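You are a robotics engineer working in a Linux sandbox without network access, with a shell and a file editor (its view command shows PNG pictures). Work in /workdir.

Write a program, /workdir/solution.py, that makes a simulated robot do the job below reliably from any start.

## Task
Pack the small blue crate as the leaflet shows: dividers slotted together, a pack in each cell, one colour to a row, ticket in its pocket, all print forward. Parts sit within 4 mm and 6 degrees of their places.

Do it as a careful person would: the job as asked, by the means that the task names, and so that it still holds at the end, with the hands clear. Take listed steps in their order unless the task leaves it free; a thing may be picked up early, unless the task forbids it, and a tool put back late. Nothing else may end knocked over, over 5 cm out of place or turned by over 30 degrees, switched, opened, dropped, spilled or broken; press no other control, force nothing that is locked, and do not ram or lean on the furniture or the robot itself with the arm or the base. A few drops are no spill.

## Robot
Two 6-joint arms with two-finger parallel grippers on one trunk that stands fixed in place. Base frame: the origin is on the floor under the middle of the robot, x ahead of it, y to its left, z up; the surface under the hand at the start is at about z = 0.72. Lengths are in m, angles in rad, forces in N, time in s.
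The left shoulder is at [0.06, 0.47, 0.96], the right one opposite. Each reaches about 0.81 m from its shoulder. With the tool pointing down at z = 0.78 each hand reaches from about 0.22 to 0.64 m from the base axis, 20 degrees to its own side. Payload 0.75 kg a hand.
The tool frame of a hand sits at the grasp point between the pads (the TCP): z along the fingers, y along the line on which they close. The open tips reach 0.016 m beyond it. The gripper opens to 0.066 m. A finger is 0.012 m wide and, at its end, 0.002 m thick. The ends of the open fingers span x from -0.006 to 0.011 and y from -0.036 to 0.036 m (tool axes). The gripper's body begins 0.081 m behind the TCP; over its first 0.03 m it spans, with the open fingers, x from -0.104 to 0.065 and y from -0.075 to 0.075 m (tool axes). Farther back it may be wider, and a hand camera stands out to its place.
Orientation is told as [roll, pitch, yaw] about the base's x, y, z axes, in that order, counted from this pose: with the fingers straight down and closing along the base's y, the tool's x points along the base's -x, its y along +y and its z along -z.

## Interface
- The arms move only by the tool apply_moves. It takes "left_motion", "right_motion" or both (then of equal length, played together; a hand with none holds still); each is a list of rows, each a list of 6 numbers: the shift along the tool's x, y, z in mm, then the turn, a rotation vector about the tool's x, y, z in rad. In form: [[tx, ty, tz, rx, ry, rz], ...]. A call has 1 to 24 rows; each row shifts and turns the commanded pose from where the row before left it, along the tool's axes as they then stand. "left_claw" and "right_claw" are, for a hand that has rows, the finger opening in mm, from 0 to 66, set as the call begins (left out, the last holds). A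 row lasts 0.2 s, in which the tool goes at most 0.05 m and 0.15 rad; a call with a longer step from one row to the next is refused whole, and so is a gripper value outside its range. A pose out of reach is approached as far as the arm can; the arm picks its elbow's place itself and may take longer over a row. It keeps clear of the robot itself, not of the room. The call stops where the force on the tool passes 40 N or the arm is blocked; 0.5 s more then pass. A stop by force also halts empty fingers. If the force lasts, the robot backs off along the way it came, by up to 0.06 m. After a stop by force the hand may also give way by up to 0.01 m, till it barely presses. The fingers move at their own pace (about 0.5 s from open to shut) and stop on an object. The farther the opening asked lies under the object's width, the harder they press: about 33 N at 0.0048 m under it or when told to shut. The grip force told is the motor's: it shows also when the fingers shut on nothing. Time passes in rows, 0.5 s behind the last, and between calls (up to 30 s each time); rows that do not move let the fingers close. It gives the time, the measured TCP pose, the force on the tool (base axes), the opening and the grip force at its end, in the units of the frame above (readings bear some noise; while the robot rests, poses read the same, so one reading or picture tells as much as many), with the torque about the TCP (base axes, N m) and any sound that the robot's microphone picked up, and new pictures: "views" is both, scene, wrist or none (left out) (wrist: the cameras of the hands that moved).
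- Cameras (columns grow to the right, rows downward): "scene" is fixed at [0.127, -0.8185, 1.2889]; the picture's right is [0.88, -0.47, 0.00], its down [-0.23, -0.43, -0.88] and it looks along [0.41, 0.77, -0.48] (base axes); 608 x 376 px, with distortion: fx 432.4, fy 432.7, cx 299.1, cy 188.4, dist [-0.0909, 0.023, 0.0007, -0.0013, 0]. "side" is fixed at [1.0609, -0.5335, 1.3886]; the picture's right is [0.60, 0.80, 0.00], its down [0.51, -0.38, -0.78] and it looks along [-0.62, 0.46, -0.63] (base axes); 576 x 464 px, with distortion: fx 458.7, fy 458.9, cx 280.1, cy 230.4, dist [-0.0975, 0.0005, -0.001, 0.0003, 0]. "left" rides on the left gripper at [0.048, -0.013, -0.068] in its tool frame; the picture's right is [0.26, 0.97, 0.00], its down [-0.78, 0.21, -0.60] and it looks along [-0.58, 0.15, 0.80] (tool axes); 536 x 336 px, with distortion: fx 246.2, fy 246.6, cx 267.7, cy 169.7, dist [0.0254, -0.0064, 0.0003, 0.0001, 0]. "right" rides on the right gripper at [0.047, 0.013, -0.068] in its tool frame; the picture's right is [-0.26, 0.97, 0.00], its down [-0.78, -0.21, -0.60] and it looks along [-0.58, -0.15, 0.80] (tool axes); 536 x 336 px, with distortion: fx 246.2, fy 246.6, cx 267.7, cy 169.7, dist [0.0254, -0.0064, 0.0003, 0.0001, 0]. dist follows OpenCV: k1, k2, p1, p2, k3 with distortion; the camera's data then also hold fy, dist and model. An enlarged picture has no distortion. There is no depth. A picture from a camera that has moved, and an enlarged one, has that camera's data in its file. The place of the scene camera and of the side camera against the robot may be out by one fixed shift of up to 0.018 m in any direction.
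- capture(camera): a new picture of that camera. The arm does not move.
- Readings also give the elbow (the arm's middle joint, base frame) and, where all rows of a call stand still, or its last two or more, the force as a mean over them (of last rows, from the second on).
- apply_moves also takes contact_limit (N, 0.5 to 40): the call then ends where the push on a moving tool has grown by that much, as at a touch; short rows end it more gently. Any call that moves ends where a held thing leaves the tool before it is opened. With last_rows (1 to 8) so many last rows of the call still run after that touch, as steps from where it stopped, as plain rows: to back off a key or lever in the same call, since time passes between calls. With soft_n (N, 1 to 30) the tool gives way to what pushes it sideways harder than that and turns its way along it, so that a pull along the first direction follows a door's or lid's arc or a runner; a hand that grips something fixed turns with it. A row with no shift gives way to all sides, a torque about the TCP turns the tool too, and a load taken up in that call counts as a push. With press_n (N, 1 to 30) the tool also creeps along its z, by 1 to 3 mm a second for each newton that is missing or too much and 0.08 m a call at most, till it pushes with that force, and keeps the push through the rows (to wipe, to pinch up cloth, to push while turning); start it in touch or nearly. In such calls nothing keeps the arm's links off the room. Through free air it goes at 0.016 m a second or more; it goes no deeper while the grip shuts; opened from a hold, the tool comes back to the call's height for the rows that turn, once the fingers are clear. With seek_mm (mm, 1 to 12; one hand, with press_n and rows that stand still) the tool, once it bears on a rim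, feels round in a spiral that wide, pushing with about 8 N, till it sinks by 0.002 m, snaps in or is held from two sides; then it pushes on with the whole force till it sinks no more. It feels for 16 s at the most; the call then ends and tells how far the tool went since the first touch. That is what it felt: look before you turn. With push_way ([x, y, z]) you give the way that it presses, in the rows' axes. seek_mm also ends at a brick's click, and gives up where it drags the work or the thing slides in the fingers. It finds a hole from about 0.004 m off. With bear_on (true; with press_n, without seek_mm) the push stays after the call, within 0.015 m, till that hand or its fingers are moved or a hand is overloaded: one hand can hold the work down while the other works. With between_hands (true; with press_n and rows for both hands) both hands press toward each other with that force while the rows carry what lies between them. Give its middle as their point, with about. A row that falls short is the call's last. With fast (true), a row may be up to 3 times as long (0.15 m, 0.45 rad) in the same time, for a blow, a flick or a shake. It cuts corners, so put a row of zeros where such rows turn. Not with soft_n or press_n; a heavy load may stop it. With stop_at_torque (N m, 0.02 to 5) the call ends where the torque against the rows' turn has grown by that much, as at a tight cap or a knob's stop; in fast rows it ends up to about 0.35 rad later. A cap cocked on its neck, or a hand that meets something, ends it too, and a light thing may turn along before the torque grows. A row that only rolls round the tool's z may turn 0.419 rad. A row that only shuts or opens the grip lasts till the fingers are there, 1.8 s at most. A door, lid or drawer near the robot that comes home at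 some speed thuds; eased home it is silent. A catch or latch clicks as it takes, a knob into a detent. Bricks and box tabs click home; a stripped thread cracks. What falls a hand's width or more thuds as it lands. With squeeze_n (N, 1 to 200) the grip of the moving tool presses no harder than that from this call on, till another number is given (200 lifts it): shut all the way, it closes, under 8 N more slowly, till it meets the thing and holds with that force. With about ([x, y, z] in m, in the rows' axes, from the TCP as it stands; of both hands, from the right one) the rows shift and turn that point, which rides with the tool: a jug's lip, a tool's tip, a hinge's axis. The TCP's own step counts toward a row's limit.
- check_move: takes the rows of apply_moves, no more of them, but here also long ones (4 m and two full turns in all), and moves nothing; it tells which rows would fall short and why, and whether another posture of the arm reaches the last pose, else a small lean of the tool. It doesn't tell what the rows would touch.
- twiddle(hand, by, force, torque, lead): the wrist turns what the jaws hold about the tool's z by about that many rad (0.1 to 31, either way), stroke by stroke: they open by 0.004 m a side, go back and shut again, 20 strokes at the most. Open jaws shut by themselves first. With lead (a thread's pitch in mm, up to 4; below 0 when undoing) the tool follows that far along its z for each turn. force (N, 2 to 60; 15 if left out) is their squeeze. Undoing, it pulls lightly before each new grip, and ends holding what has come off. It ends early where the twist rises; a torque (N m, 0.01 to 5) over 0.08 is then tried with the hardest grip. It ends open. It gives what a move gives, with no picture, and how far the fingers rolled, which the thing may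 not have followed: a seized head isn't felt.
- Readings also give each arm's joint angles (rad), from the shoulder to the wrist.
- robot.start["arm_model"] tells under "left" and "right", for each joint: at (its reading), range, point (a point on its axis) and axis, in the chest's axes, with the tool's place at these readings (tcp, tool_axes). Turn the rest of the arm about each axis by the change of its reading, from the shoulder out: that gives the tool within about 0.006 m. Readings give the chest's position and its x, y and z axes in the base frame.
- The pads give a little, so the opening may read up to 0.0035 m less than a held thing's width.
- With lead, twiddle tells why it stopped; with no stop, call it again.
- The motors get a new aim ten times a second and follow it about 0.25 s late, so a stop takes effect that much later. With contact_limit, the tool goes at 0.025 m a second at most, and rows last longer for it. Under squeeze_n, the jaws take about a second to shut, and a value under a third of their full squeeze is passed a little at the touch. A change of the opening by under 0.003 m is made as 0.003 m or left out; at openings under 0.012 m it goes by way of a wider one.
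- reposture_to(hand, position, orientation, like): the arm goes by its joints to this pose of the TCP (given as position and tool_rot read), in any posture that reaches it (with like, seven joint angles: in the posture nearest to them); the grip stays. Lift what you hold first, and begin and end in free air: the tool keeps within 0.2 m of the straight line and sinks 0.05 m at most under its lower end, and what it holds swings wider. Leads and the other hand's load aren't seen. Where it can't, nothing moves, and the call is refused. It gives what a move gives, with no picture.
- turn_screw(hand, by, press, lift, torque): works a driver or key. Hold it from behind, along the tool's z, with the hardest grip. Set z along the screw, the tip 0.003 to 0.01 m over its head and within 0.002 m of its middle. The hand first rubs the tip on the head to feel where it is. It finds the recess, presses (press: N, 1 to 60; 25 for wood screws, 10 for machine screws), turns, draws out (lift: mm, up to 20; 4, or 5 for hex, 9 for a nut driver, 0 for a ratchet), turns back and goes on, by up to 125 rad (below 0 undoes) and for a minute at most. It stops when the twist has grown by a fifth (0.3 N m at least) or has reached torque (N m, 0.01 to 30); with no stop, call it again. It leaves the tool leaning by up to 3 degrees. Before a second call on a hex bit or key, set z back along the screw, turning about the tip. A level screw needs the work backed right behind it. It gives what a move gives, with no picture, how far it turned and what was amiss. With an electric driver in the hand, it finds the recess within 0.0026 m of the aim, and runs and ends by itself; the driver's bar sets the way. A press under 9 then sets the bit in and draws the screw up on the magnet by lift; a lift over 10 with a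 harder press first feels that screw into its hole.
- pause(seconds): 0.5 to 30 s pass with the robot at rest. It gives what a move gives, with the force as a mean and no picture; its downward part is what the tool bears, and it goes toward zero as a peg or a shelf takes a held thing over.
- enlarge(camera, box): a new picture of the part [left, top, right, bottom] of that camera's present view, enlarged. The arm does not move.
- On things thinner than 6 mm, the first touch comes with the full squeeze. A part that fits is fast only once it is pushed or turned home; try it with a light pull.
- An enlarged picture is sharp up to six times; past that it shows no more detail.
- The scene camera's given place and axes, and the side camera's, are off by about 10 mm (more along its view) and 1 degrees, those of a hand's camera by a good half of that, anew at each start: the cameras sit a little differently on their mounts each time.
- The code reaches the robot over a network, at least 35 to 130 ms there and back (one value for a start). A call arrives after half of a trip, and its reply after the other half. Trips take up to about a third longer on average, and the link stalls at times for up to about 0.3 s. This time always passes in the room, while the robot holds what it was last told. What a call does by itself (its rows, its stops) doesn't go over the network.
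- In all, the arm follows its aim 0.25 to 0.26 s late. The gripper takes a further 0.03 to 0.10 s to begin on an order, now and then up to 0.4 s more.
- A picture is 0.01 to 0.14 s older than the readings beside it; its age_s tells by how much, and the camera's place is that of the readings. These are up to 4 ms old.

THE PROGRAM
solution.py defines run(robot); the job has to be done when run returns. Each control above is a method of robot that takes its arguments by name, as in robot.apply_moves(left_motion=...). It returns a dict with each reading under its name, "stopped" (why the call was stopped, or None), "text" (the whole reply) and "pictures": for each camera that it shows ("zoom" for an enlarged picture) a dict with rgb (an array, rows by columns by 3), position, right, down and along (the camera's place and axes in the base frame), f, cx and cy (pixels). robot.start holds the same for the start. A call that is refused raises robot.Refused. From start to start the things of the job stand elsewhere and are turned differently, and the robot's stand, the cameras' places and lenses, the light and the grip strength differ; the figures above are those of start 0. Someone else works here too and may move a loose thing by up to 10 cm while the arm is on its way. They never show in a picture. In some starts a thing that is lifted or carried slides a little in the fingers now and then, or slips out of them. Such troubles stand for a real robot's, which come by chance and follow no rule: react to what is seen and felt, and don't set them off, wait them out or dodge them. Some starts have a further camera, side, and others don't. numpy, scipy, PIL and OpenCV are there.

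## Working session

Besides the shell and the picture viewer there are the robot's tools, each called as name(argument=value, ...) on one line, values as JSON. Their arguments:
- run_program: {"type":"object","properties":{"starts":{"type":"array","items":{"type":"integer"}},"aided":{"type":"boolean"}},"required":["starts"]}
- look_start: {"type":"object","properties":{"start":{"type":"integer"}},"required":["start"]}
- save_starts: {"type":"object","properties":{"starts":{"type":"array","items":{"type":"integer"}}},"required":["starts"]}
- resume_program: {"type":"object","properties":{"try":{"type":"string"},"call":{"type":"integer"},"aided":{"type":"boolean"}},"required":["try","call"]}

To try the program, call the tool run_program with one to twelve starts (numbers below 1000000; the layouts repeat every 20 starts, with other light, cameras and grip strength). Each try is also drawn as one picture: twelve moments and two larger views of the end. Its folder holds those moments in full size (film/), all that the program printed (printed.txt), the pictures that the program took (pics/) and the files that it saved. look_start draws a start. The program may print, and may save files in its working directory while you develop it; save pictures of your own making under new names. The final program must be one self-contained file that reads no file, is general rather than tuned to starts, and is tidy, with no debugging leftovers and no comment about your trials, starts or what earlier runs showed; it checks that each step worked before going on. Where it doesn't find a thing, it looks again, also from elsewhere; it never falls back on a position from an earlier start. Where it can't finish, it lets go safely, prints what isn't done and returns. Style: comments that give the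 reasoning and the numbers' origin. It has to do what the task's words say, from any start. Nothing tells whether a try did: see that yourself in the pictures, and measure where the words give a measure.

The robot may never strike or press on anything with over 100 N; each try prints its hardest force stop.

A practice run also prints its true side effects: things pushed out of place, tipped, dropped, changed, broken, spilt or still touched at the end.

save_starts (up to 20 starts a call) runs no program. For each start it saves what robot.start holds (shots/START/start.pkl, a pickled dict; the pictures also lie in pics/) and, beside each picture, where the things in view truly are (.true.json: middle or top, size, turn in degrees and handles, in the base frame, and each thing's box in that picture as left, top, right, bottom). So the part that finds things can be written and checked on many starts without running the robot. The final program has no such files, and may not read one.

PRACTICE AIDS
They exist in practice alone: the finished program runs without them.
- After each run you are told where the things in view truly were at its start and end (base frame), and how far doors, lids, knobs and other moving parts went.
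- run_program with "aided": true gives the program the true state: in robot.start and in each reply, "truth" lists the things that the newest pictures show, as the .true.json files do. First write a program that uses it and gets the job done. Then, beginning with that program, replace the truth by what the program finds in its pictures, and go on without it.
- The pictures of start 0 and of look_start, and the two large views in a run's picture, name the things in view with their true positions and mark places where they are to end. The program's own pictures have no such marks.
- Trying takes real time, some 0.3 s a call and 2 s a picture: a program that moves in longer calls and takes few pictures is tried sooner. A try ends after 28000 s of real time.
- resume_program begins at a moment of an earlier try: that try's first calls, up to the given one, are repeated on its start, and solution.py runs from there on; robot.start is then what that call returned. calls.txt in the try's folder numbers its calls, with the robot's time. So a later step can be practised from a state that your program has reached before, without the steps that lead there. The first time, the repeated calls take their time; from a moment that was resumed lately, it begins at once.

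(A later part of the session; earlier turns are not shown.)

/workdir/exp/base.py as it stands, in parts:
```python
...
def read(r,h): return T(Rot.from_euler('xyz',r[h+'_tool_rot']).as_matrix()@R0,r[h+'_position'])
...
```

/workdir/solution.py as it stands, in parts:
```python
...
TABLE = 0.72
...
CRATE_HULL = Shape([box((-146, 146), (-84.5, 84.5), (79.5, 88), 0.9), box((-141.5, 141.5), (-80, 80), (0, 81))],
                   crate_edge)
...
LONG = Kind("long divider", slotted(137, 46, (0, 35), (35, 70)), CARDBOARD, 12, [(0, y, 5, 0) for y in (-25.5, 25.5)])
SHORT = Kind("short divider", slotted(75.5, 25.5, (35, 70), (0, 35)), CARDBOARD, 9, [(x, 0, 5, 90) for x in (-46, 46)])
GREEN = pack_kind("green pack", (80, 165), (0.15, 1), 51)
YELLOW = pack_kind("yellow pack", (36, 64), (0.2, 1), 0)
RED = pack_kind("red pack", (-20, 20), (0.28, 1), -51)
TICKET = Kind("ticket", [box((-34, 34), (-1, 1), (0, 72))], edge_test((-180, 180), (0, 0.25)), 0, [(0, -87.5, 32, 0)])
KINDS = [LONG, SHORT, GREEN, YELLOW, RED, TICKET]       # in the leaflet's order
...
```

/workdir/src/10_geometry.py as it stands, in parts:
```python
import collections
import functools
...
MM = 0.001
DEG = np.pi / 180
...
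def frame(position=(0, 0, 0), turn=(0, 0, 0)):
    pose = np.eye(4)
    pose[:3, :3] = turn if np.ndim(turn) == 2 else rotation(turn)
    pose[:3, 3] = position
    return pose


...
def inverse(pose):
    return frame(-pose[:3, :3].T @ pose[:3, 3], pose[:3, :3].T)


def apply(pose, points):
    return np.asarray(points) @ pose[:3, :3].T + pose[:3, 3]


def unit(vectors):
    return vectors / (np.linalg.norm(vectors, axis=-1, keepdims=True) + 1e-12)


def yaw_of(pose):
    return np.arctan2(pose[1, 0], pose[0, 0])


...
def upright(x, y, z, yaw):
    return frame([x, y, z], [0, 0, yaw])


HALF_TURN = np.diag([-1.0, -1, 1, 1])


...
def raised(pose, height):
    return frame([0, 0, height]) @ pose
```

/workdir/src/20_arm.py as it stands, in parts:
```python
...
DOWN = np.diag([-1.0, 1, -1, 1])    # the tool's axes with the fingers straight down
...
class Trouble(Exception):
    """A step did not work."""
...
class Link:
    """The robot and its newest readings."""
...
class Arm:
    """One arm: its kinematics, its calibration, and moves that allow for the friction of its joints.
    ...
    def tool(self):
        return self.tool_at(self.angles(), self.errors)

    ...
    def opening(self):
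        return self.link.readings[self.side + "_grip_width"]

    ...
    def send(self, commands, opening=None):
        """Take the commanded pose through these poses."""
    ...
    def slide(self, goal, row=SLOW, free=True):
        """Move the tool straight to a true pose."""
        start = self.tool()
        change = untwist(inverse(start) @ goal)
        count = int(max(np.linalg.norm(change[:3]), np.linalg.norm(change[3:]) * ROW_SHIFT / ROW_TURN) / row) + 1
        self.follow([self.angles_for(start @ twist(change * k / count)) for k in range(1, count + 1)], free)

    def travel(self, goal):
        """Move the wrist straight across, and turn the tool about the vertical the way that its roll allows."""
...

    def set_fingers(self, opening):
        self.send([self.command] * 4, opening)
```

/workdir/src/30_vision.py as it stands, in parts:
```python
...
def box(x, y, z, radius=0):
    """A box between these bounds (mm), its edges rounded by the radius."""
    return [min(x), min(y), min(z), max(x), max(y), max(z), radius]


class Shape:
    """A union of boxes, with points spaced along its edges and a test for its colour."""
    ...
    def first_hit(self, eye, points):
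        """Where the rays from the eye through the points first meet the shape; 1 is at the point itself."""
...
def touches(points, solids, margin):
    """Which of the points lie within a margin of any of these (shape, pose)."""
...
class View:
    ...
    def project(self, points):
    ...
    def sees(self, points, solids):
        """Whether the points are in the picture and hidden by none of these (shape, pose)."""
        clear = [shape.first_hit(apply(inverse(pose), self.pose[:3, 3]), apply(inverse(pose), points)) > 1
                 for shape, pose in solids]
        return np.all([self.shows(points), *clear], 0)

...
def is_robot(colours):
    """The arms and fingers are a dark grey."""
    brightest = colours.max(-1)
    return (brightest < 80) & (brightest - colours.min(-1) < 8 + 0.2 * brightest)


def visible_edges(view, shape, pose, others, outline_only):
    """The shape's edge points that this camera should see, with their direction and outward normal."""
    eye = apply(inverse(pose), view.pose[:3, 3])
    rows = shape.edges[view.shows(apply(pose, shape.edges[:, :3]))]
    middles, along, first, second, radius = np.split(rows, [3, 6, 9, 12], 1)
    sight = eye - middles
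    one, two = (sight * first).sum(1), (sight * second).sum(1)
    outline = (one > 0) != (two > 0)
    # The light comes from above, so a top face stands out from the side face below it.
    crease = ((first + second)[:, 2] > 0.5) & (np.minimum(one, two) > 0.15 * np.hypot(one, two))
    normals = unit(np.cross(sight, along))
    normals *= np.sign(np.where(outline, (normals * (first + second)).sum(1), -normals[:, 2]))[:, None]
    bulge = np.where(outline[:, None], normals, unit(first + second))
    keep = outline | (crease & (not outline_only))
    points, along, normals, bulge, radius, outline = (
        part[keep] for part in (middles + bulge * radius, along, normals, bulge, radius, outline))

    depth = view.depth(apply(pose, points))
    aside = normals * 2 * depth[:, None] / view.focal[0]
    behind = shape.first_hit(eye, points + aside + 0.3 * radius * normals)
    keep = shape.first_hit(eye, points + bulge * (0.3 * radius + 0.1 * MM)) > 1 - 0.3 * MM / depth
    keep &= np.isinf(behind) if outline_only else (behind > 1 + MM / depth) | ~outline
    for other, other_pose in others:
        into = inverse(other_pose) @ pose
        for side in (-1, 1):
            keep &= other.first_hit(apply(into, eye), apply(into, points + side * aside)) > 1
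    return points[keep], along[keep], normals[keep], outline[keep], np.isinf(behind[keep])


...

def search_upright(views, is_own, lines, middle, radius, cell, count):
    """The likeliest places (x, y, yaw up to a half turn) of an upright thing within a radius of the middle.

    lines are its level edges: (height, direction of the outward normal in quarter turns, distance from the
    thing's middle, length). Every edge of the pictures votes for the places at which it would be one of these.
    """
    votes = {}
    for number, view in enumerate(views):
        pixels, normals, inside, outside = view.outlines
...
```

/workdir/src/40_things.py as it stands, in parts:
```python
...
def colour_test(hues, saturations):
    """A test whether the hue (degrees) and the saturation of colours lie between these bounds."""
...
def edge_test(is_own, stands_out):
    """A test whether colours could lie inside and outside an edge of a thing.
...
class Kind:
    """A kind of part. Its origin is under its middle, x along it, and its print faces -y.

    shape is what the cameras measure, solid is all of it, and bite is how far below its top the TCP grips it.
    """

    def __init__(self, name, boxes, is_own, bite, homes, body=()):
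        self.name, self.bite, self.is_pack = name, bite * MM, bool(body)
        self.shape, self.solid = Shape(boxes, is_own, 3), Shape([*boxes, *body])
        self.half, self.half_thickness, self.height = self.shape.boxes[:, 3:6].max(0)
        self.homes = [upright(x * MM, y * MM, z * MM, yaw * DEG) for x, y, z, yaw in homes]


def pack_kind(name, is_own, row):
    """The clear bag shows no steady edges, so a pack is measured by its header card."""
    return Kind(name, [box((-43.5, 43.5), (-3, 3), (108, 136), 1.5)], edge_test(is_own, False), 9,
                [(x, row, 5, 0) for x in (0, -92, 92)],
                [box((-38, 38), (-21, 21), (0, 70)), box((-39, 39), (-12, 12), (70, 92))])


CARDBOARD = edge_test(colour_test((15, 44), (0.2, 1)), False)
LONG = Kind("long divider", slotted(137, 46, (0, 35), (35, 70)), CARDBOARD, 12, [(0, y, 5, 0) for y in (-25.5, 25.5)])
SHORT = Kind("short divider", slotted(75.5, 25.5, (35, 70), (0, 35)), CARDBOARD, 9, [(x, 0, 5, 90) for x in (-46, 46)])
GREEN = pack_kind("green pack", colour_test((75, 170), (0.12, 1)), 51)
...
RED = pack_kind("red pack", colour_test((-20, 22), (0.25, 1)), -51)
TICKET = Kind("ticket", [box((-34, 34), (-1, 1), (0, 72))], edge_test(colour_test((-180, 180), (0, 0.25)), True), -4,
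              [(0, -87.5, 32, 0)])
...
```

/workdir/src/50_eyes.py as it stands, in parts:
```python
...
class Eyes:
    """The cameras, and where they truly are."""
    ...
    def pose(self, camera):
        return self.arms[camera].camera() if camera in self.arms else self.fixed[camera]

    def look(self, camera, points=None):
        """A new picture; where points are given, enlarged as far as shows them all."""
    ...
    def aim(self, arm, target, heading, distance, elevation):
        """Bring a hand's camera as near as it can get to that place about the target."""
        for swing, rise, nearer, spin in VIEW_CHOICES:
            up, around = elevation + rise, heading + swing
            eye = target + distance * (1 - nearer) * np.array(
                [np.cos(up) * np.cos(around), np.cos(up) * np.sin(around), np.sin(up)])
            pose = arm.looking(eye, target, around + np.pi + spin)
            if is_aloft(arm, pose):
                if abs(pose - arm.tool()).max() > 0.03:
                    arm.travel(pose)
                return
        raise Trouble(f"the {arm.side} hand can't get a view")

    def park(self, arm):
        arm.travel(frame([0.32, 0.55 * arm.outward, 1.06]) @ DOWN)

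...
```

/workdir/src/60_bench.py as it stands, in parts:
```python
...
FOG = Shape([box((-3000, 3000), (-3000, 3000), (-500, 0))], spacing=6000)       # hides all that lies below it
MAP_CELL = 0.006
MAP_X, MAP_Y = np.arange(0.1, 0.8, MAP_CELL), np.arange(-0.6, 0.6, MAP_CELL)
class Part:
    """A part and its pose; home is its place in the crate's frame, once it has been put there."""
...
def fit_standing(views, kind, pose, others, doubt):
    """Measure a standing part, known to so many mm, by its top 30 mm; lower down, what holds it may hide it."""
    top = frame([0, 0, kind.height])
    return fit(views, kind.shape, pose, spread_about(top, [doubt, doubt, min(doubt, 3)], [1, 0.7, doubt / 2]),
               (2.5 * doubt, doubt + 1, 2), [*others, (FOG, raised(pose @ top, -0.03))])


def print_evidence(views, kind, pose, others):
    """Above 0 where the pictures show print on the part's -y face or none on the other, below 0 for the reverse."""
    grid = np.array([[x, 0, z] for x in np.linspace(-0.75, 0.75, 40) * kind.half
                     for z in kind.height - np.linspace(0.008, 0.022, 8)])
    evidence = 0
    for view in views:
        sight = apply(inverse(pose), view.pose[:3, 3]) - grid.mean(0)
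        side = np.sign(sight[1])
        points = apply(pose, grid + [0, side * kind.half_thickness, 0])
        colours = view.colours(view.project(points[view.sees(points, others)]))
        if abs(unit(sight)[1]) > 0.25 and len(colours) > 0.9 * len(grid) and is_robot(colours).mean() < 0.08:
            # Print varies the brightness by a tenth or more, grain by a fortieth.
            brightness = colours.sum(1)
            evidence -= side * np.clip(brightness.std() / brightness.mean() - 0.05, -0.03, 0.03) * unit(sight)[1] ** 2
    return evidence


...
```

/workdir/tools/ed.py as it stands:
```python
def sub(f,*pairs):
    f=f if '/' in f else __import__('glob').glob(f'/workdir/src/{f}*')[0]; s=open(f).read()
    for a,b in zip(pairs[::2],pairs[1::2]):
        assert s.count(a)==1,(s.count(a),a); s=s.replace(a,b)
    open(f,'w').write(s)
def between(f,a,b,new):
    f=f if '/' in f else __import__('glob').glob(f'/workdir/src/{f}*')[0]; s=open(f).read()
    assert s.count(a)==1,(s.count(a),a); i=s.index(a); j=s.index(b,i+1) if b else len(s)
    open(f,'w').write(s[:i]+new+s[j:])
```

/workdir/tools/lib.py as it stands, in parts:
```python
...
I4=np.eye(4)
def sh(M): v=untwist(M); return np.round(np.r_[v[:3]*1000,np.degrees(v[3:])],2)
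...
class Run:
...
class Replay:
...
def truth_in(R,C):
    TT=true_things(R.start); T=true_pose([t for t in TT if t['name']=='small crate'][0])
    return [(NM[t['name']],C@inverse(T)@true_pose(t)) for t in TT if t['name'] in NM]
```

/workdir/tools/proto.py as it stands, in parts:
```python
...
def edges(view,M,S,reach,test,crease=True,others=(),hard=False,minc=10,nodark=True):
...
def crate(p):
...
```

View /workdir/v/a.png

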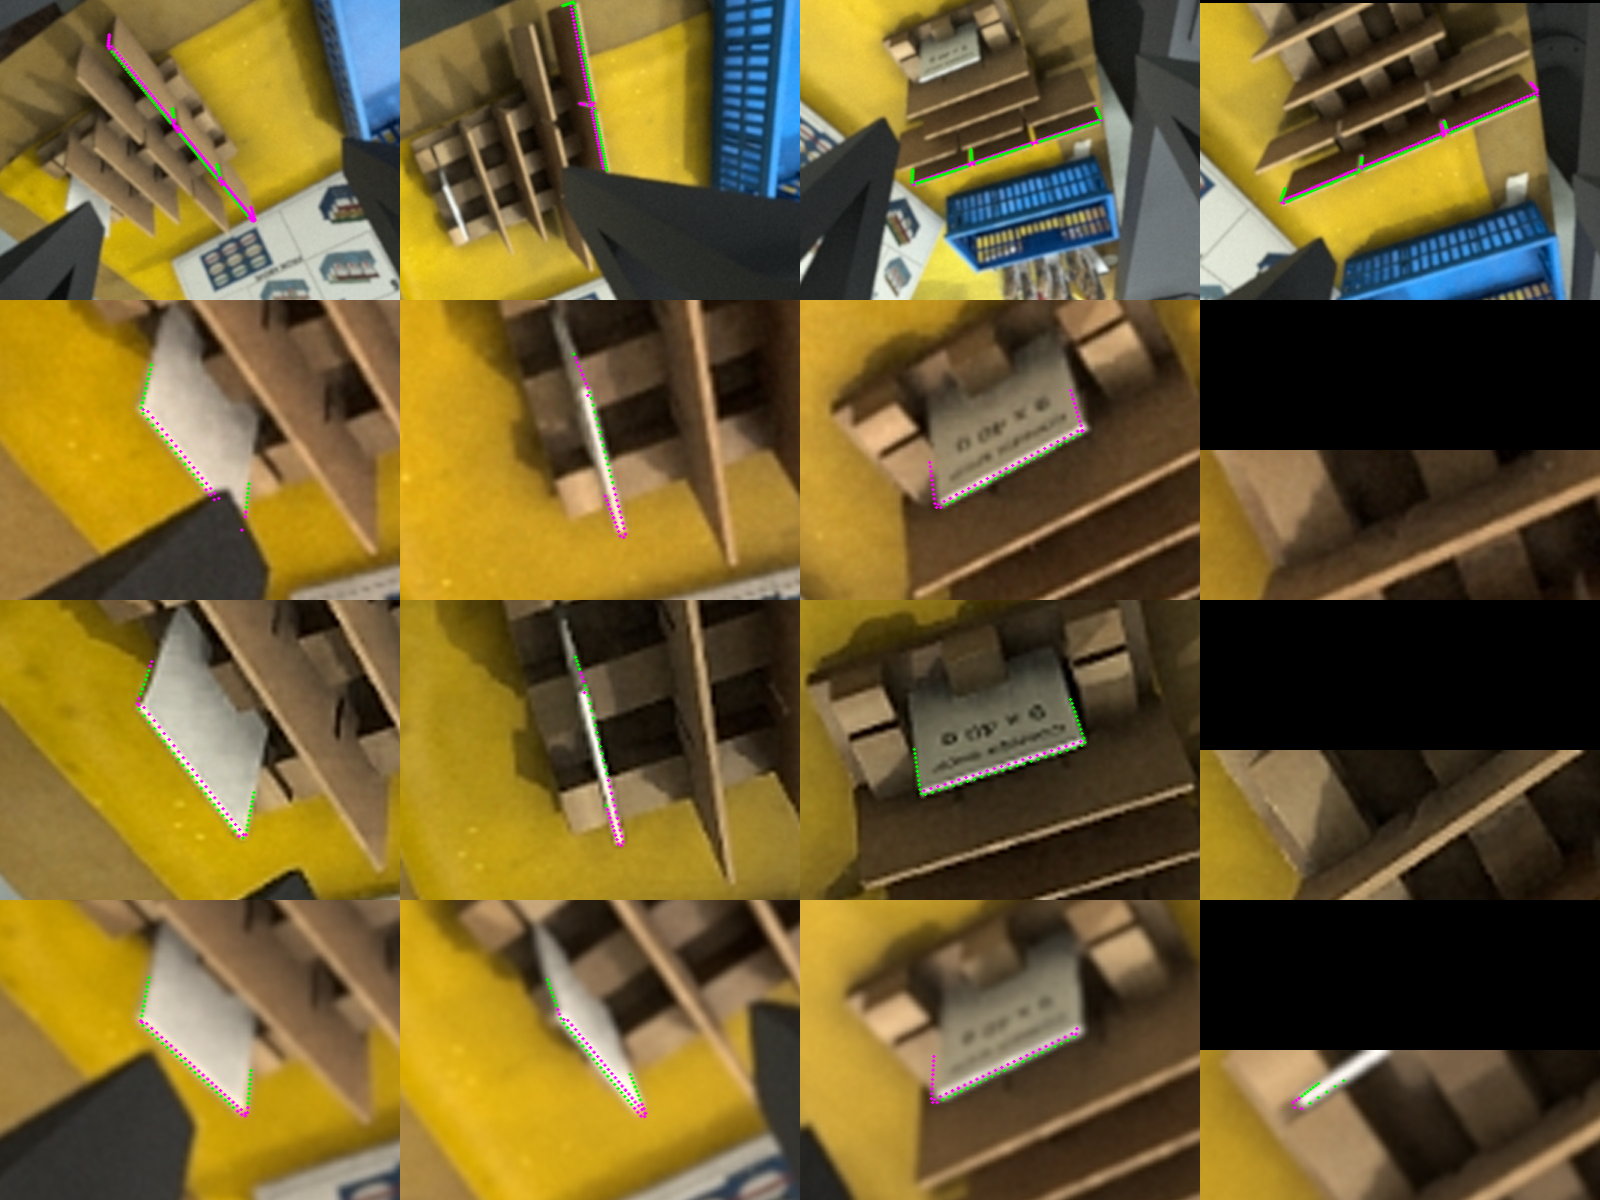

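```bash
cd /workdir/tools; python - <<'E'
from ed import *
# vision
sub('30','''    keep &= np.isinf(behind) if outline_only else (behind > 1 + MM / depth) | ~outline
''','''    keep &= np.isinf(behind) if outline_only else (behind > 1 + MM / depth) | ~outline
    keep &= np.isfinite(shape.first_hit(eye, points - 0.7 * aside))      # a narrower face is lost in the blur
''','''def search_upright(''','''def spread_of(covariance):
    values, vectors = np.linalg.eigh(covariance)
    return vectors * np.sqrt(np.maximum(values, 0))


def search_upright(''')
sub('40','colour_test((-180, 180), (0, 0.25)), True), -4,','colour_test((-180, 180), (0, 0.33)), True), 7,','edge_test(is_own, False), 9,','edge_test(is_own, False), 18,','CARDBOARD, 12,','CARDBOARD, 22,','CARDBOARD, 9,','CARDBOARD, 20,',
'bite is how far below its top the TCP grips it.','bite is how far below its top it is pinched.')
between('60','def print_evidence',None,'''def print_evidence(views, part, others):
    """Above 0 where the pictures show print on the part's -y face or none on the other, below 0 for the reverse.

    One clear view square on to a face counts 1.
    """
    kind, evidence = part.kind, 0
    grid = np.array([[x, 0, z] for z in kind.height - np.linspace(0.008, 0.022, 8)
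                     for x in np.linspace(-0.7, 0.7, 30) * kind.half])
    for view in views:
        facing = unit(apply(inverse(part.pose), view.pose[:3, 3]) - grid.mean(0))[1]
        points = apply(part.pose, grid + [0, np.sign(facing) * kind.half_thickness, 0])
        colours = view.colours(view.project(points))
        if abs(facing) > 0.25 and view.sees(points, others).all() and is_robot(colours).mean() < 0.15:
            # Print varies the brightness along a line by a tenth or more, grain by a fiftieth.
            lines = colours.sum(1).reshape(8, -1)
            roughness = (lines / cv2.blur(lines, (9, 1))).std()
            evidence -= np.clip(roughness / 0.02 - 2, -1, 1) * facing * abs(facing)
    return evidence


def find_parts(views, kind, count, middle, others):
    """Up to so many parts of a kind that stand round the middle, clear of the other things."""
    lines = [(STANDING + kind.height, quarter, kind.half_thickness, 2 * kind.half) for quarter in (1, 3)]
    crest = np.array([[x, 0, kind.height - 0.01] for x in np.linspace(-0.8, 0.8, 9) * kind.half])
    found, parts = [], []
    for x, y, yaw in search_upright(views, kind.shape.is_own, lines, middle, 0.65, 3 * MM, count + 14):
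        guess = upright(x, y, STANDING, yaw)
        near = [view for view in views if np.linalg.norm(view.pose[:2, 3] - [x, y]) < 0.42]
        sure = [(kind.solid, one.pose) for one in found if one.share > 0.7 and one.count > 100]
        if near and len(sure) < count and not touches(apply(guess, crest), others + sure, 0.006).any():
            found.append(fit_standing(near, kind, guess, others, 5))
    for one in sorted(found, key=lambda one: -one.share ** 2 * one.count):
        taken = others + [(kind.solid, part.pose) for part in parts]
        if one.share > 0.5 and one.count > 70 and not touches(apply(one.pose, crest), taken, 0.006).any():
            parts.append(Part(kind, one.pose))
    return parts[:count]


class Bench:
    """The crate, the parts and the bare table, as last seen."""

    def __init__(self, eyes):
        self.eyes, self.random = eyes, np.random.default_rng(0)
        self.parts, self.stands = [], []
        self.crate = self.bare = None

    def solids(self, *without):
        return [(CRATE_WALLS, self.crate)] + self.part_solids(*without)

    def part_solids(self, *without):
        return [(part.kind.solid, part.pose) for part in self.parts if part not in without]

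    def loose(self, kind):
        return [part for part in self.parts if part.kind is kind and part.home is None]

    def vacant(self, kind):
        return [home for home in kind.homes if not any(part.home is home for part in self.parts)]

    def set_crate(self, pose):
        """Note a new pose of the crate; what is in it goes along."""
        level = upright(*pose[:2, 3], TABLE, yaw_of(pose))
        for part in self.parts:
            if part.home is not None:
                part.pose = level @ inverse(self.crate) @ part.pose
        self.crate = level

    def survey(self, earlier=()):
        """Find the loose parts and the bare table, with each hand looking over its side of the crate."""
        views = []
        for again in range(3):
            for arm, other in itertools.permutations(self.eyes.arms.values()):
                self.eyes.park(other)
                for aside, heading in ((0.2, 180), (0.32, 140), (0.38, 90), (0.26, 70)):
                    target = np.r_[self.crate[:2, 3] + [-0.03, aside * arm.outward], TABLE + 0.1]
                    target[:2] += again * self.random.uniform(-0.06, 0.06, 2)
                    self.eyes.aim(arm, target, (heading + 20 * again) * DEG * arm.outward, 0.38, 58 * DEG)
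                    views.append(self.eyes.look(arm.side))
            self.parts = [part for part in self.parts if part.home is not None]
            for kind in KINDS:
                if self.vacant(kind):
                    self.parts += find_parts(views, kind, len(self.vacant(kind)), self.crate[:2, 3], self.solids())
            if all(len(self.loose(kind)) == len(self.vacant(kind)) for kind in KINDS):
                break
        for kind in (GREEN, YELLOW, RED, TICKET):
            for part in self.loose(kind):
                self.find_print(part, views)
        self.map_table([*earlier, *views])

    def find_print(self, part, views):
        """Turn the part's pose so that its print faces -y; look at it closely where the views leave that open."""
        arm, other = sorted(self.eyes.arms.values(), key=lambda arm: np.linalg.norm(arm.shoulder - part.pose[:3, 3]))
        side = np.sign(apply(inverse(part.pose), arm.shoulder)[1])
        top = apply(part.pose, [0, 0, part.kind.height])
        for elevation in (45, 35, 55):
            if abs(print_evidence(views, part, self.solids(part))) < 0.25:
                self.eyes.park(other)
                self.eyes.aim(arm, top, yaw_of(part.pose) + side * np.pi / 2, 0.3, elevation * DEG)
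                views.append(self.eyes.look(arm.side, top + 0.05 * CORNERS))
        if print_evidence(views, part, self.solids(part)) < 0:
            part.pose = part.pose @ HALF_TURN

    def map_table(self, views):
        """The table is bare where most views that reach it show its yellow cloth or its wood."""
        points = np.array([[x, y, TABLE] for x in MAP_X for y in MAP_Y])
        colours = np.array([view.colours(view.project(points)) for view in views])
        seen = ~is_robot(colours) & [view.sees(points, self.solids()) for view in views]
        bare = (seen & colour_test((28, 68), (0.3, 1))(colours)).sum(0) > 0.6 * seen.sum(0)
        bare |= touches(points, [(CRATE_HULL, self.crate)], 0.012)
        # Specks and scraps of tape, up to 25 square centimetres, are no obstacle.
        _, labels, stats, _ = cv2.connectedComponentsWithStats((~bare).astype(np.uint8).reshape(len(MAP_X), -1))
        bare |= stats[labels.ravel(), cv2.CC_STAT_AREA] * MAP_CELL ** 2 < 0.0025
        # The cards' stand is as brown as the wood, so it is known only by the cards that were seen in it.
        self.stands += [(STAND, part.pose) for kind in (LONG, SHORT, TICKET) for part in self.loose(kind)]
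        self.bare = (bare & ~touches(points, self.stands, 0)).reshape(len(MAP_X), -1)

    def is_bare(self, points):
        cells = np.rint((points[..., :2] - [MAP_X[0], MAP_Y[0]]) / MAP_CELL).astype(int) + 1
        return np.pad(self.bare, 1)[tuple(np.moveaxis(np.clip(cells, 0, np.add(self.bare.shape, 1)), -1, 0))]
''')
sub('60','MAP_CELL = 0.006','STAND = Shape([box((-72, 72), (-24, 24), (-20, 20))])       # the part of the stand that is round one card\nMAP_CELL = 0.006')
sub('10','HALF_TURN = np.diag([-1.0, -1, 1, 1])','HALF_TURN = np.diag([-1.0, -1, 1, 1])\nCORNERS = np.array(list(itertools.product((-1, 1), repeat=3)))',
'''    return np.asarray(points) @ pose[:3, :3].T + pose[:3, 3]
''','''    return np.asarray(points) @ pose[:3, :3].T + pose[:3, 3]


def apply_each(poses, points):
    return points @ np.swapaxes(poses[..., :3, :3], -1, -2) + poses[..., None, :3, 3]
''')
sub('50','''                if abs(pose - arm.tool()).max() > 0.03:
                    arm.travel(pose)
                return
''','''                return arm.travel(pose)
''')
sub('20','''        start = self.tool()
        whole = goal''','''        start = self.tool()
        if abs(goal - start).max() < 0.02:
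            return
        whole = goal''',
'''    def set_fingers(self, opening):
        self.send([self.command] * 4, opening)
''','''    def set_fingers(self, opening):
        if abs(self.opening() / MM - opening) > 3:
            self.send([self.command] * 4, opening)
''')
E
cd ..; cat > src/70_plan.py <<'E'


# ---------------------------------------------------------------------------
# Planning: the shoulders are far apart, so what a hand reaches decides the way
# ---------------------------------------------------------------------------

Leg = collections.namedtuple("Leg", "arm grip goal")        # grip: the tool's pose in the part's frame
Route = collections.namedtuple("Route", "cost part home legs")

HOVER = TABLE + 0.098       # a part's foot at this height clears the crate's rim by 10 mm,
CARRY = TABLE + 0.165       # and at this one the packs by 23 mm
PINCH = 0.01                # the pads bear about this far beyond the TCP

# Points on the outside of a hand with its fingers a little open: fingers in three steps, rail, camera, block.
HAND = Shape([box((-3, 10), (-9, 9), (8, 16)), box((-10, 15), (-19, 19), (-14, -8)),
              box((-22, 24), (-30, 30), (-44, -36)), box((-20, 24), (-76, 76), (-100, -78)),
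              box((46, 68), (-26, 26), (-86, -68)), box((-114, -70), (-23, 23), (-125, -96))], spacing=12).edges[:, :3]


def pinch_at(place, tilt, shift=0):
    """The tool pinching an upright sheet at a place, leaning and shifted along the sheet toward its own x."""
    return place @ DOWN @ frame([shift, 0, 0], [0, -tilt * DEG, 0]) @ frame([0, 0, -PINCH])


@functools.cache
def grips_of(kind):
    """The ways to hold a part by its top, and their costs. Leaning gains reach; upright and central is surest."""
    ways = [(flip, tilt, shift) for flip in (0, np.pi) for tilt in range(-48, 49, 12)
            for shift in {0, 0.022 * np.sign(tilt)}]
    return (np.array([pinch_at(upright(0, 0, kind.height - kind.bite, flip), *rest) for flip, *rest in ways]),
            np.array([(tilt / 28) ** 2 + 0.6 * bool(shift) for _, tilt, shift in ways]))


def tool_costs(arm, tools, reserve, solids=()):
    """The cost of tool poses: it rises near a joint's end, and is infinite within the reserve or in a collision."""
    room = arm.room(tools)
    usable = room > reserve
    if solids:
        usable[usable] = ~touches(apply_each(tools[usable], HAND), solids, 2 * MM).any(1)
    return np.where(usable, (np.maximum(0.4 - room, 0) / 0.18) ** 2, np.inf)


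def grip_costs(arm, kind, poses, reserve, solids=()):
    """For each of these poses of a part, the cost of lifting it off or setting it down there with each grip."""
    grips, costs = grips_of(kind)
    hovering = poses.copy()
    hovering[..., 2, 3] = HOVER
    return costs + np.maximum(tool_costs(arm, poses[..., None, :, :] @ grips, reserve, solids),
                              tool_costs(arm, hovering[..., None, :, :] @ grips, reserve))


def aloft(arm, pose, grip):
    """The tool's pose that carries a part high over this place, leaning toward the shoulder as far as reach needs."""
    foot = frame([*pose[:2, 3], CARRY])
    axis = unit(np.cross([0, 0, 1], arm.shoulder - foot[:3, 3]))
    tools = np.array([foot @ frame(turn=axis * lean * DEG) @ frame(turn=pose[:3, :3]) @ grip for lean in range(15)])
    return tools[np.minimum(arm.room(tools), 0.12).argmax()]


class Planner:
    """Chooses the next part, the hands and grips that take it home, and a place for the crate that allows it."""

    def __init__(self, bench, arms):
        self.bench, self.arms = bench, list(arms.values())

    @functools.cached_property
    def spots(self):
        """Poses of a pack on the table that both hands reach, and each hand's grip costs there."""
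        poses = np.array([upright(x, y, TABLE, yaw * DEG) for x in MAP_X[::2] for y in MAP_Y[::2]
                          if max(np.linalg.norm(arm.shoulder[:2] - [x, y]) for arm in self.arms) < 0.75
                          for yaw in range(0, 360, 20)])
        costs = {arm: grip_costs(arm, RED, poses, 0.14) for arm in self.arms}
        shared = np.all([np.isfinite(cost).any(1) for cost in costs.values()], 0)
        return poses[shared], {arm: cost[shared] for arm, cost in costs.items()}

    def routes(self, part, home, reserve):
        """The ways to take a part home: in one hand or, for a pack, by standing it on the table for a new grip."""
        bench, kind = self.bench, part.kind
        grips, solids, goal = grips_of(kind)[0], bench.solids(part), bench.crate @ home
        first = {arm: grip_costs(arm, kind, part.pose, reserve, solids) for arm in self.arms}
        for arm, end in itertools.product(self.arms, [goal, goal @ HALF_TURN] if kind in (LONG, SHORT) else [goal]):
            costs = first[arm] + grip_costs(arm, kind, end, reserve, solids)
            yield Route(costs.min(), part, home, [Leg(arm, grips[costs.argmin()], end)])
        if not kind.is_pack:
            return
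        last = {arm: grip_costs(arm, kind, goal, reserve, solids) for arm in self.arms}
        spots, there = self.spots
        footprints = apply_each(spots, np.array([[x, y, 0.02] for x in np.linspace(-0.048, 0.048, 5)
                                                 for y in (-0.03, 0, 0.03)]))
        things = [(CRATE_HULL, bench.crate)] + solids
        free = np.flatnonzero(bench.is_bare(footprints).all(1))
        free = free[~touches(footprints[free], things, 0.003).any(1)]
        crowding = 4 * touches(footprints[free], things, 0.015).mean(1)
        for giver, taker in itertools.product(self.arms, repeat=2) if len(free) else ():
            # Collisions take long to check, so only the spots that are best for reach get that far.
            rough = crowding + (first[giver] + there[giver][free]).min(1) + (there[taker][free] + last[taker]).min(1)
            some = np.argsort(rough)[:30]
            if np.isfinite(rough.min()):
                poses = spots[free[some]]
                down = first[giver] + grip_costs(giver, kind, poses, 0.14, solids)
                up = grip_costs(taker, kind, poses, 0.14, solids) + last[taker]
                costs = 5 + crowding[some] + down.min(1) + up.min(1)
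                best = costs.argmin()
                yield Route(costs[best], part, home, [Leg(giver, grips[down[best].argmin()], poses[best]),
                                                      Leg(taker, grips[up[best].argmin()], goal)])

    def next_route(self, kind, reserve):
        """The cheapest way to fill the kind's vacant place that is hardest to reach, or None."""
        home = max(self.bench.vacant(kind), key=lambda home: min(
            np.linalg.norm((self.bench.crate @ home)[:3, 3] - arm.shoulder) for arm in self.arms))
        routes = [route for part in self.bench.loose(kind) for route in self.routes(part, home, reserve)]
        return min((route for route in routes if np.isfinite(route.cost)), key=lambda route: route.cost, default=None)

    def works_out(self, crate, reserve):
        """Whether all loose parts could be taken home with the crate in this pose."""
        bench = self.bench
        try:
            self.bench = copy.copy(bench)
            self.bench.parts = [copy.copy(part) for part in bench.parts]
            self.bench.set_crate(crate)
            for kind in KINDS:
                while self.bench.loose(kind):
                    route = self.next_route(kind, reserve)
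                    if route is None:
                        return False
                    route.part.pose, route.part.home = crate @ route.home, route.home
            return True
        finally:
            self.bench = bench

    def crate_shift(self):
        """The shortest slide of the crate over bare table after which the job works out."""
        bench, start = self.bench, self.bench.crate
        steps = np.array(list(itertools.product(np.arange(-10, 5) * 0.015, np.arange(-8, 9) * 0.015,
                                                np.arange(-4, 5) * 12 * DEG)))
        steps = steps[np.argsort(np.linalg.norm(steps * [1, 1, 0.12], axis=1))[1:]]
        paths = np.array([[upright(*start[:2, 3] + share * step[:2], TABLE, yaw_of(start) + share * step[2])
                           for share in (0.33, 0.67, 1)] for step in steps])
        outline = apply_each(paths, CRATE_HULL.edges[CRATE_HULL.edges[:, 2] > 0.085, :3][::3] * [1.04, 1.1, 0.5])
        loose = [(part.kind.solid, part.pose) for part in bench.parts if part.home is None]
        paths = paths[(bench.is_bare(outline) & ~touches(outline, loose, 0.005)).all((1, 2))]
        for kind in KINDS:
            # A card can't be stood down for the other hand, so its place has to be in reach of the one that gets it.
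            arms = [arm for arm in self.arms if kind.is_pack or all(
                np.isfinite(grip_costs(arm, kind, part.pose, 0.1)).any() for part in bench.loose(kind))]
            for home in bench.vacant(kind) if arms else ():
                paths = paths[np.min([grip_costs(arm, kind, paths[:, -1] @ home, 0.2) for arm in arms], (0, 2)) < 4]
        grips = np.array([pinch_at(upright(x, y, 0.07, yaw + flip), tilt) for flip in (0, np.pi) for tilt in (-24, 0, 24)
                          for side in BOTH for x, y, yaw in ((side * 0.142, 0, np.pi / 2), (0, 0.0805, 0),
                                                             (-0.07, side * 0.0805, 0), (0.07, side * 0.0805, 0))])
        for path in paths[np.unique(np.geomspace(1, len(paths), 40).astype(int)) - 1] if len(paths) else ():
            # A pull whose line passes near the crate's middle twists the pinch least.
            pull = unit(apply(inverse(start), path[-1, :3, 3]))
            twisting = 20 * abs(np.cross(grips[:, :3, 3], pull)[:, 2]) + 4 * (1 + grips[:, 2, 2])
            tools = np.array([raised(start, 0.05), *path, raised(path[-1], 0.05)])[:, None] @ grips
            costs = {arm: twisting + tool_costs(arm, tools, 0.1).max(0)
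                     + tool_costs(arm, start @ grips, 0.1, bench.part_solids()) for arm in self.arms}
            arm = min(costs, key=lambda arm: costs[arm].min())
            if np.isfinite(costs[arm].min()) and self.works_out(path[-1], 0.2):
                return Leg(arm, grips[costs[arm].argmin()], path[-1])
        raise Trouble("there is no place for the crate where the hands reach all of it")
E
sed -i 's/^import collections$/import collections\nimport copy/' src/10_geometry.py
cat > tools/u7.py <<'E'
from lib import *
for nm in sys.argv[1:]:
    R=Run(nm); L=Link(Replay(R)); arms={h:Arm(L,h) for h in('right','left')}; E=Eyes(L,arms)
    for h in arms: arms[h].errors=R.D['errors'][h]
    B=Bench(E); B.crate=R.D['crate']; B.parts=[Part(k,p) for k,p in truth_in(R,B.crate)]
    B.map_table([R.view(k) for k in R.D['left']+R.D['right']]+[R.view(*k) for k in R.D['cal']])
    P=Planner(B,arms); t=time.time(); ok=P.works_out(B.crate,.13); print(nm,sh(B.crate),ok,len(P.spots[0]),round(time.time()-t))
    if not ok:
        try: leg=P.crate_shift()
        except Trouble as e: print(e); continue
        print('  shift',leg.arm.side,sh(leg.grip)[:3],sh(leg.goal)-sh(B.crate),round(time.time()-t)); B.set_crate(leg.goal)
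    s=''
    for k in KINDS:
        while B.loose(k):
            r=P.next_route(k,.1); r.part.pose,r.part.home=B.crate@r.home,r.home
            s+=f" {k.name[:1]}:"+'>'.join(f"{l.arm.side[0].upper()}{-np.degrees(np.arcsin(l.grip[2,0])):+.0f}" for l in r.legs)+f"({r.cost:.0f})"
    print(s)
E
python tools/u7.py 011_start3 011_start11 011_start12 011_start15 011_start5 011_start0
```

```text
011_start3 [560.93  45.22 720.     0.     0.   -83.4 ] False 15396 4
there is no place for the crate where the hands reach all of it
011_start11 [473.95  38.7  720.     0.     0.   -81.9 ] False 15408 3
there is no place for the crate where the hands reach all of it
011_start12 [ 348.43  -32.78  720.      0.      0.   -174.4 ] True 15366 11
 l:R-0(0) l:R-0(0) s:R-12(0) s:R-0(0) g:L-0>R+12(6) g:L-0>R+12(6) g:L-0>R+12(6) y:L-36(4) y:L-24(2) y:L-0(0) r:L-12(1) r:L-0(0) r:L-0(0) t:R-12(1)
011_start15 [451.43 -66.09 720.     0.     0.   177.39] True 15428 12
 l:R-12(1) l:R-0(0) s:R-12(2) s:R-0(0) g:L-0>R+12(6) g:L-0>R+12(5) g:L-0>R+12(5) y:R-36(5) y:L-0>R+12(5) y:L-24(3) r:L-48(10) r:L+24(3) r:L-12(0) t:R-24(4)
011_start5 [ 466.33 -191.4   720.      0.      0.      4.88] True 15096 8
 l:R-0(0) l:R-0(0) s:R-0(0) s:R-0(0) g:L-0>R+12(6) g:L-0>R-0(5) g:L+24>R-0(6) y:L-0>R+12(5) y:R-24(4) y:L-0>R-0(5) r:L-0>R+12(5) r:L-0>R-0(5) r:L-0>R-0(5) t:R-0(0)
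011_start0 [ 525.23 -103.21  720.      0.      0.    -92.32] False 15178 4
  shift right [ 70.  -80.5  80. ] [-30. -15.   0.   0.   0.   0.] 9
 l:R-12(1) l:R-0(0) s:R-12(1) s:R-0(0) g:L-0>R-36(10) g:L-0>R-24(7) g:L+12>R-0(5) y:L+36(5) y:L-0>R-12(5) y:L-0>R-0(5) r:L+24(3) r:L-0>R-0(5) r:L-0>R-0(5) t:R-0(0)
```

```bash
cd /workdir; cat > tools/u8.py <<'E'
from lib import *
for nm in sys.argv[1:]:
    R=Run(nm); L=Link(Replay(R)); arms={h:Arm(L,h) for h in('right','left')}; E=Eyes(L,arms)
    for h in arms: arms[h].errors=R.D['errors'][h]
    bench=B=Bench(E); start=B.crate=R.D['crate']; B.parts=[Part(k,p) for k,p in truth_in(R,B.crate)]
    B.map_table([R.view(k) for k in R.D['left']+R.D['right']]+[R.view(*k) for k in R.D['cal']])
    steps = np.array(list(itertools.product(np.arange(-10, 5) * 0.015, np.arange(-8, 9) * 0.015,np.arange(-4, 5) * 12 * DEG)))
    steps = steps[np.argsort(np.linalg.norm(steps * [1, 1, 0.12], axis=1))[1:]]
    paths = np.array([[upright(*start[:2, 3] + share * step[:2], TABLE, yaw_of(start) + share * step[2]) for share in (0.33, 0.67, 1)] for step in steps])
    outline = apply_each(paths, CRATE_HULL.edges[CRATE_HULL.edges[:, 2] > 0.085, :3][::3] * [1.04, 1.1, 0.5])
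    k=(bench.is_bare(outline) & ~touches(outline, B.part_solids(), 0.005)).all((1, 2)); paths=paths[k]; steps=steps[k]; print(nm,len(paths),steps.min(0),steps.max(0),arms['right'].errors[0])
    for kind in KINDS:
        print(kind.name,[[round(float(grip_costs(a,kind,p.pose,.1,B.solids(p)).min()),1) for a in arms.values()] for p in B.loose(kind)])
        for home in kind.homes:
            print('   ',[(int(np.isfinite(c).sum()),round(float(c.min()),1),(steps[c.argmin()]/[MM,MM,DEG]).round()) for a in arms.values() for c in[grip_costs(a,kind,paths[:,-1]@home,.15).min(1)]])
E
python tools/u8.py 011_start3 011_start11
```

```text
011_start3 267 [-0.12 -0.04 -0.84] [0.06 0.06 0.84] [-0.02  0.    0.    0.04 -0.01 -0.01]
long divider [[0.2, inf], [0.1, inf]]
    [(73, 1.0, array([-120.,  -45.,    0.])), (149, 0.2, array([-120.,   15.,    0.]))]
    [(32, 2.5, array([-120.,  -45.,    0.])), (113, 0.5, array([-120.,   15.,    0.]))]
short divider [[0.0, inf], [0.0, inf]]
    [(33, 2.3, array([-45., -30.,  48.])), (239, 0.0, array([-120.,   15.,    0.]))]
    [(104, 0.5, array([-120.,  -45.,    0.])), (115, 0.8, array([-45.,  30., -48.]))]
green pack [[inf, 0.0], [inf, 0.2], [inf, 0.0]]
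    [(60, 1.8, array([-45., -30., -48.])), (118, 0.7, array([-60.,   0.,  36.]))]
    [(0, inf, array([  0., -15.,   0.])), (140, 0.0, array([-75.,  15.,  12.]))]
    [(137, 0.2, array([-45., -30., -48.])), (55, 2.5, array([-120.,   15.,    0.]))]
yellow pack [[inf, 0.0], [inf, 0.0], [inf, 0.0]]
    [(110, 0.8, array([-120.,  -45.,    0.])), (155, 0.2, array([-105.,   15.,    0.]))]
    [(7, 3.2, array([-120.,  -45.,    0.])), (168, 0.0, array([-45.,  15.,  12.]))]
    [(178, 0.0, array([-120.,  -45.,    0.])), (102, 1.4, array([-120.,   15.,    0.]))]
red pack [[inf, 0.0], [inf, 0.0], [inf, 0.0]]
    [(161, 0.2, array([-120.,  -45.,    0.])), (197, 0.0, array([-105.,   15.,    0.]))]
    [(47, 1.7, array([-120.,  -45.,    0.])), (203, 0.0, array([-15.,  15.,   0.]))]
    [(217, 0.0, array([-75., -45.,   0.])), (161, 0.5, array([-45.,  30., -48.]))]
ticket [[0.0, inf]]
    [(181, 0.1, array([-120.,  -45.,    0.])), (248, 0.0, array([-75.,  15., -12.]))]
011_start11 186 [-0.09 -0.04 -0.84] [0.06 0.03 0.84] [ 0.01  0.01 -0.01 -0.04  0.01  0.02]
long divider [[0.0, inf], [0.0, inf]]
    [(131, 0.3, array([-75., -45.,   0.])), (164, 0.0, array([-90.,  15.,   0.]))]
    [(83, 1.1, array([-75., -45.,   0.])), (135, 0.2, array([-90.,  15.,   0.]))]
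short divider [[0.0, inf], [0.0, inf]]
    [(59, 1.4, array([-15., -15.,  48.])), (186, 0.0, array([-60.,  15.,   0.]))]
    [(137, 0.2, array([-75., -45.,   0.])), (97, 0.6, array([-75.,  15., -12.]))]
green pack [[inf, 0.0], [inf, 0.0], [inf, 0.0]]
    [(96, 0.7, array([-15., -30., -48.])), (135, 0.2, array([-45.,  15.,  12.]))]
    [(20, 3.4, array([-15., -30., -48.])), (145, 0.0, array([ 0., 15., 12.]))]
    [(123, 0.0, array([-15., -30., -48.])), (100, 1.3, array([-90.,  15.,   0.]))]
yellow pack [[inf, 0.0], [inf, 0.0], [inf, 0.0]]
    [(135, 0.2, array([-75., -45.,   0.])), (155, 0.0, array([-75.,  15.,   0.]))]
    [(58, 1.9, array([-75., -45.,   0.])), (158, 0.0, array([  0., -15.,   0.]))]
    [(153, 0.0, array([-45., -15., -12.])), (141, 0.7, array([-90.,  15.,   0.]))]
red pack [[inf, 0.0], [inf, 0.0], [inf, 0.0]]
    [(169, 0.0, array([-75., -45.,   0.])), (179, 0.0, array([-15.,  15., -12.]))]
    [(110, 0.8, array([-75., -45.,   0.])), (180, 0.0, array([  0., -15.,   0.]))]
    [(170, 0.0, array([-15., -15.,   0.])), (180, 0.2, array([-75.,  15., -12.]))]
ticket [[0.0, inf]]
    [(185, 0.0, array([-45., -30.,  12.])), (186, 0.0, array([-15.,  15.,   0.]))]
```

```bash
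cd /workdir; cat > /tmp/p.py <<'E'
import sys; sys.path.insert(0,'/workdir/tools')
from lib import *
import lib
on=Planner.next_route
def nr(s,k,r):
    x=on(s,k,r)
    if x is None: print('   fail',sh(s.bench.crate)[[0,1,5]],k.name,len(s.bench.loose(k)),r)
    return x
Planner.next_route=nr
exec(open('/workdir/tools/u7.py').read())
E
python /tmp/p.py 011_start3 011_start11; python - <<'E'
import sys; sys.path.insert(0,'/workdir/tools')
from lib import *
sol=[(CRATE_WALLS,I4)]
for k in KINDS:
    for h in k.homes:
        G=grips_of(k)[0]; t=touches(apply_each(h@G,HAND),sol,.002).any(1); n=len(G)//2
        print(k.name,h[:2,3],[(round(-np.degrees(np.arcsin(g[2,0]))),round(apply(g,[0,0,.01])[0]*1000)) for g in G[:n][t[:n]]]); sol.append((k.solid,h))
E
```

```text
   fail [560.93  45.22 -83.4 ] long divider 2 0.13
011_start3 [560.93  45.22 720.     0.     0.   -83.4 ] False 15396 4
there is no place for the crate where the hands reach all of it
   fail [473.95  38.7  -81.9 ] long divider 2 0.13
011_start11 [473.95  38.7  720.     0.     0.   -81.9 ] False 15408 4
   fail [428.95   8.7  -81.9 ] long divider 2 0.2
   fail [428.95  -6.3  -81.9 ] short divider 2 0.2
   fail [413.95   8.7  -81.9 ] short divider 1 0.2
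   fail [413.95  -6.3  -81.9 ] short divider 2 0.2
   fail [398.95   8.7  -81.9 ] short divider 1 0.2
   fail [398.95  -6.3  -81.9 ] short divider 2 0.2
   fail [383.95  23.7  -81.9 ] short divider 1 0.2
   fail [383.95   8.7  -81.9 ] short divider 1 0.2
there is no place for the crate where the hands reach all of it
long divider [ 0.   -0.03] [(-48, 0), (-48, 22), (-36, 0), (48, -22)]
long divider [0.   0.03] [(-48, 0), (-48, 22), (-36, 0), (48, -22)]
short divider [-0.05  0.  ] [(-48, 0), (-48, 22), (-36, 0), (-36, 22), (-24, 22), (-12, 22), (12, -22), (24, 0), (24, -22), (36, 0), (36, -22), (48, 0), (48, -22)]
short divider [0.05 0.  ] [(-48, 0), (-48, 22), (-36, 0), (-36, 22), (-24, 22), (-12, 22), (12, -22), (24, 0), (24, -22), (36, 0), (36, -22), (48, 0), (48, -22)]
green pack [0.   0.05] []
green pack [-0.09  0.05] [(-48, 0), (-48, 22)]
green pack [0.09 0.05] [(36, -22), (48, 0), (48, -22)]
yellow pack [0. 0.] []
yellow pack [-0.09  0.  ] [(-48, 0), (-48, 22)]
yellow pack [0.09 0.  ] [(36, -22), (48, 0), (48, -22)]
red pack [ 0.   -0.05] []
red pack [-0.09 -0.05] [(-48, 0), (-48, 22)]
red pack [ 0.09 -0.05] [(36, -22), (48, 0), (48, -22)]
ticket [ 0.   -0.09] [(-48, 0), (-48, 22), (12, 0), (12, -22), (24, 0), (24, -22), (36, 0), (36, -22), (48, 0), (48, -22)]
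```

```bash
cd /workdir/tools; python - <<'E'
from ed import *
sub('70','''            for shift in {0, 0.022 * np.sign(tilt)}]''','''            for shift in {0, 0.022 * np.sign(tilt) * (-0.5 if kind is SHORT else 1)}]''',
'''    """The ways to hold a part by its top, and their costs. Leaning gains reach; upright and central is surest."""''',
'''    """The ways to hold a part by its top, and their costs.

    Upright and central is surest; leaning and shifting gain reach. On a short divider the fingers shift the other
    way instead, to lean clear of the long ones.
    """''',
'''                paths = paths[np.min([grip_costs(arm, kind, paths[:, -1] @ home, 0.2) for arm in arms], (0, 2)) < 4]
''','''                costs = [grip_costs(arm, kind, paths[:, -1] @ home, 0.18) for arm in arms]
                paths = paths[np.isfinite(costs).any((0, 2))]
''','self.works_out(path[-1], 0.2)','self.works_out(path[-1], 0.18)','for tilt in (-24, 0, 24)','for tilt in range(-36, 37, 18)')
sub('40','CARDBOARD, 20,','CARDBOARD, 14,','True), 7,','True), 6,')
E
cd ..; python /tmp/p.py 011_start3 011_start11
```

```text
   fail [560.93  45.22 -83.4 ] long divider 2 0.13
011_start3 [560.93  45.22 720.     0.     0.   -83.4 ] False 15396 4
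there is no place for the crate where the hands reach all of it
   fail [473.95  38.7  -81.9 ] long divider 2 0.13
011_start11 [473.95  38.7  720.     0.     0.   -81.9 ] False 15408 3
   fail [428.95  -6.3  -81.9 ] short divider 2 0.18
   fail [413.95   8.7  -81.9 ] short divider 1 0.18
   fail [413.95   8.7  -69.9 ] long divider 2 0.18
   fail [413.95  -6.3  -81.9 ] short divider 2 0.18
   fail [398.95   8.7  -81.9 ] short divider 1 0.18
   fail [398.95  -6.3  -81.9 ] short divider 2 0.18
   fail [383.95  23.7  -81.9 ] short divider 1 0.18
   fail [383.95   8.7  -81.9 ] short divider 1 0.18
there is no place for the crate where the hands reach all of it
```

```bash
cd /workdir; cat > /tmp/q.py <<'E'
import sys; sys.path.insert(0,'/workdir/tools')
from lib import *
sol=[(CRATE_WALLS,I4)]
for k in KINDS:
    for h in k.homes:
        G=grips_of(k)[0]; n=len(G)//2; T=touches(apply_each(h@G[:n],HAND),sol,.002)
        if k in(SHORT,TICKET) and h is k.homes[0]: print(k.name,[(round(-np.degrees(np.arcsin(g[2,0]))),round(apply(g,[0,0,.01])[0]*1000),(HAND[t][0]*1000).round()) for g,t in zip(G,T) if t.any()])
        sol.append((k.solid,h))
E
python /tmp/q.py; cat >> tools/u8.py <<'E'
    M=np.array([[np.isfinite(grip_costs(a,kind,paths[:,-1]@home,.13)).any(1) for a in arms.values()] for kind in KINDS for home in kind.homes])
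    for i in np.flatnonzero(M[:4,0].all(0)): print((steps[i]/[MM,MM,DEG]).round(),''.join('-RLB'[r+2*l] for r,l in M[:,:,i]))
E
python tools/u8.py 011_start3 | tail -n +22
```

```text
short divider [(-48, 0, array([-10., -13., -14.])), (-48, -11, array([10., -5., 16.])), (-36, 0, array([-10., -13., -14.])), (-36, -11, array([10., -5., 16.])), (-24, -11, array([10., -5., 16.])), (-12, -11, array([10., -5., 16.])), (24, 0, array([ 15., -13., -14.])), (36, 0, array([ 15., -13., -14.])), (36, 11, array([ 62., -26., -68.])), (48, 0, array([  9., -19., -14.])), (48, 11, array([ 52., -26., -68.]))]
ticket [(-48, 0, array([-20.,  35., -78.])), (-48, 22, array([-20.,  35., -78.])), (24, 0, array([10.,  5., 16.])), (24, -22, array([10.,  5., 16.])), (36, 0, array([10.,  5., 16.])), (36, -22, array([10.,  5., 16.])), (48, 0, array([10.,  5., 16.])), (48, -22, array([10.,  5., 16.]))]
[-105.  -45.    0.] BBBRBLBBBBBBBB
[-120.  -45.    0.] BBBRBLBBBBBBBB
```

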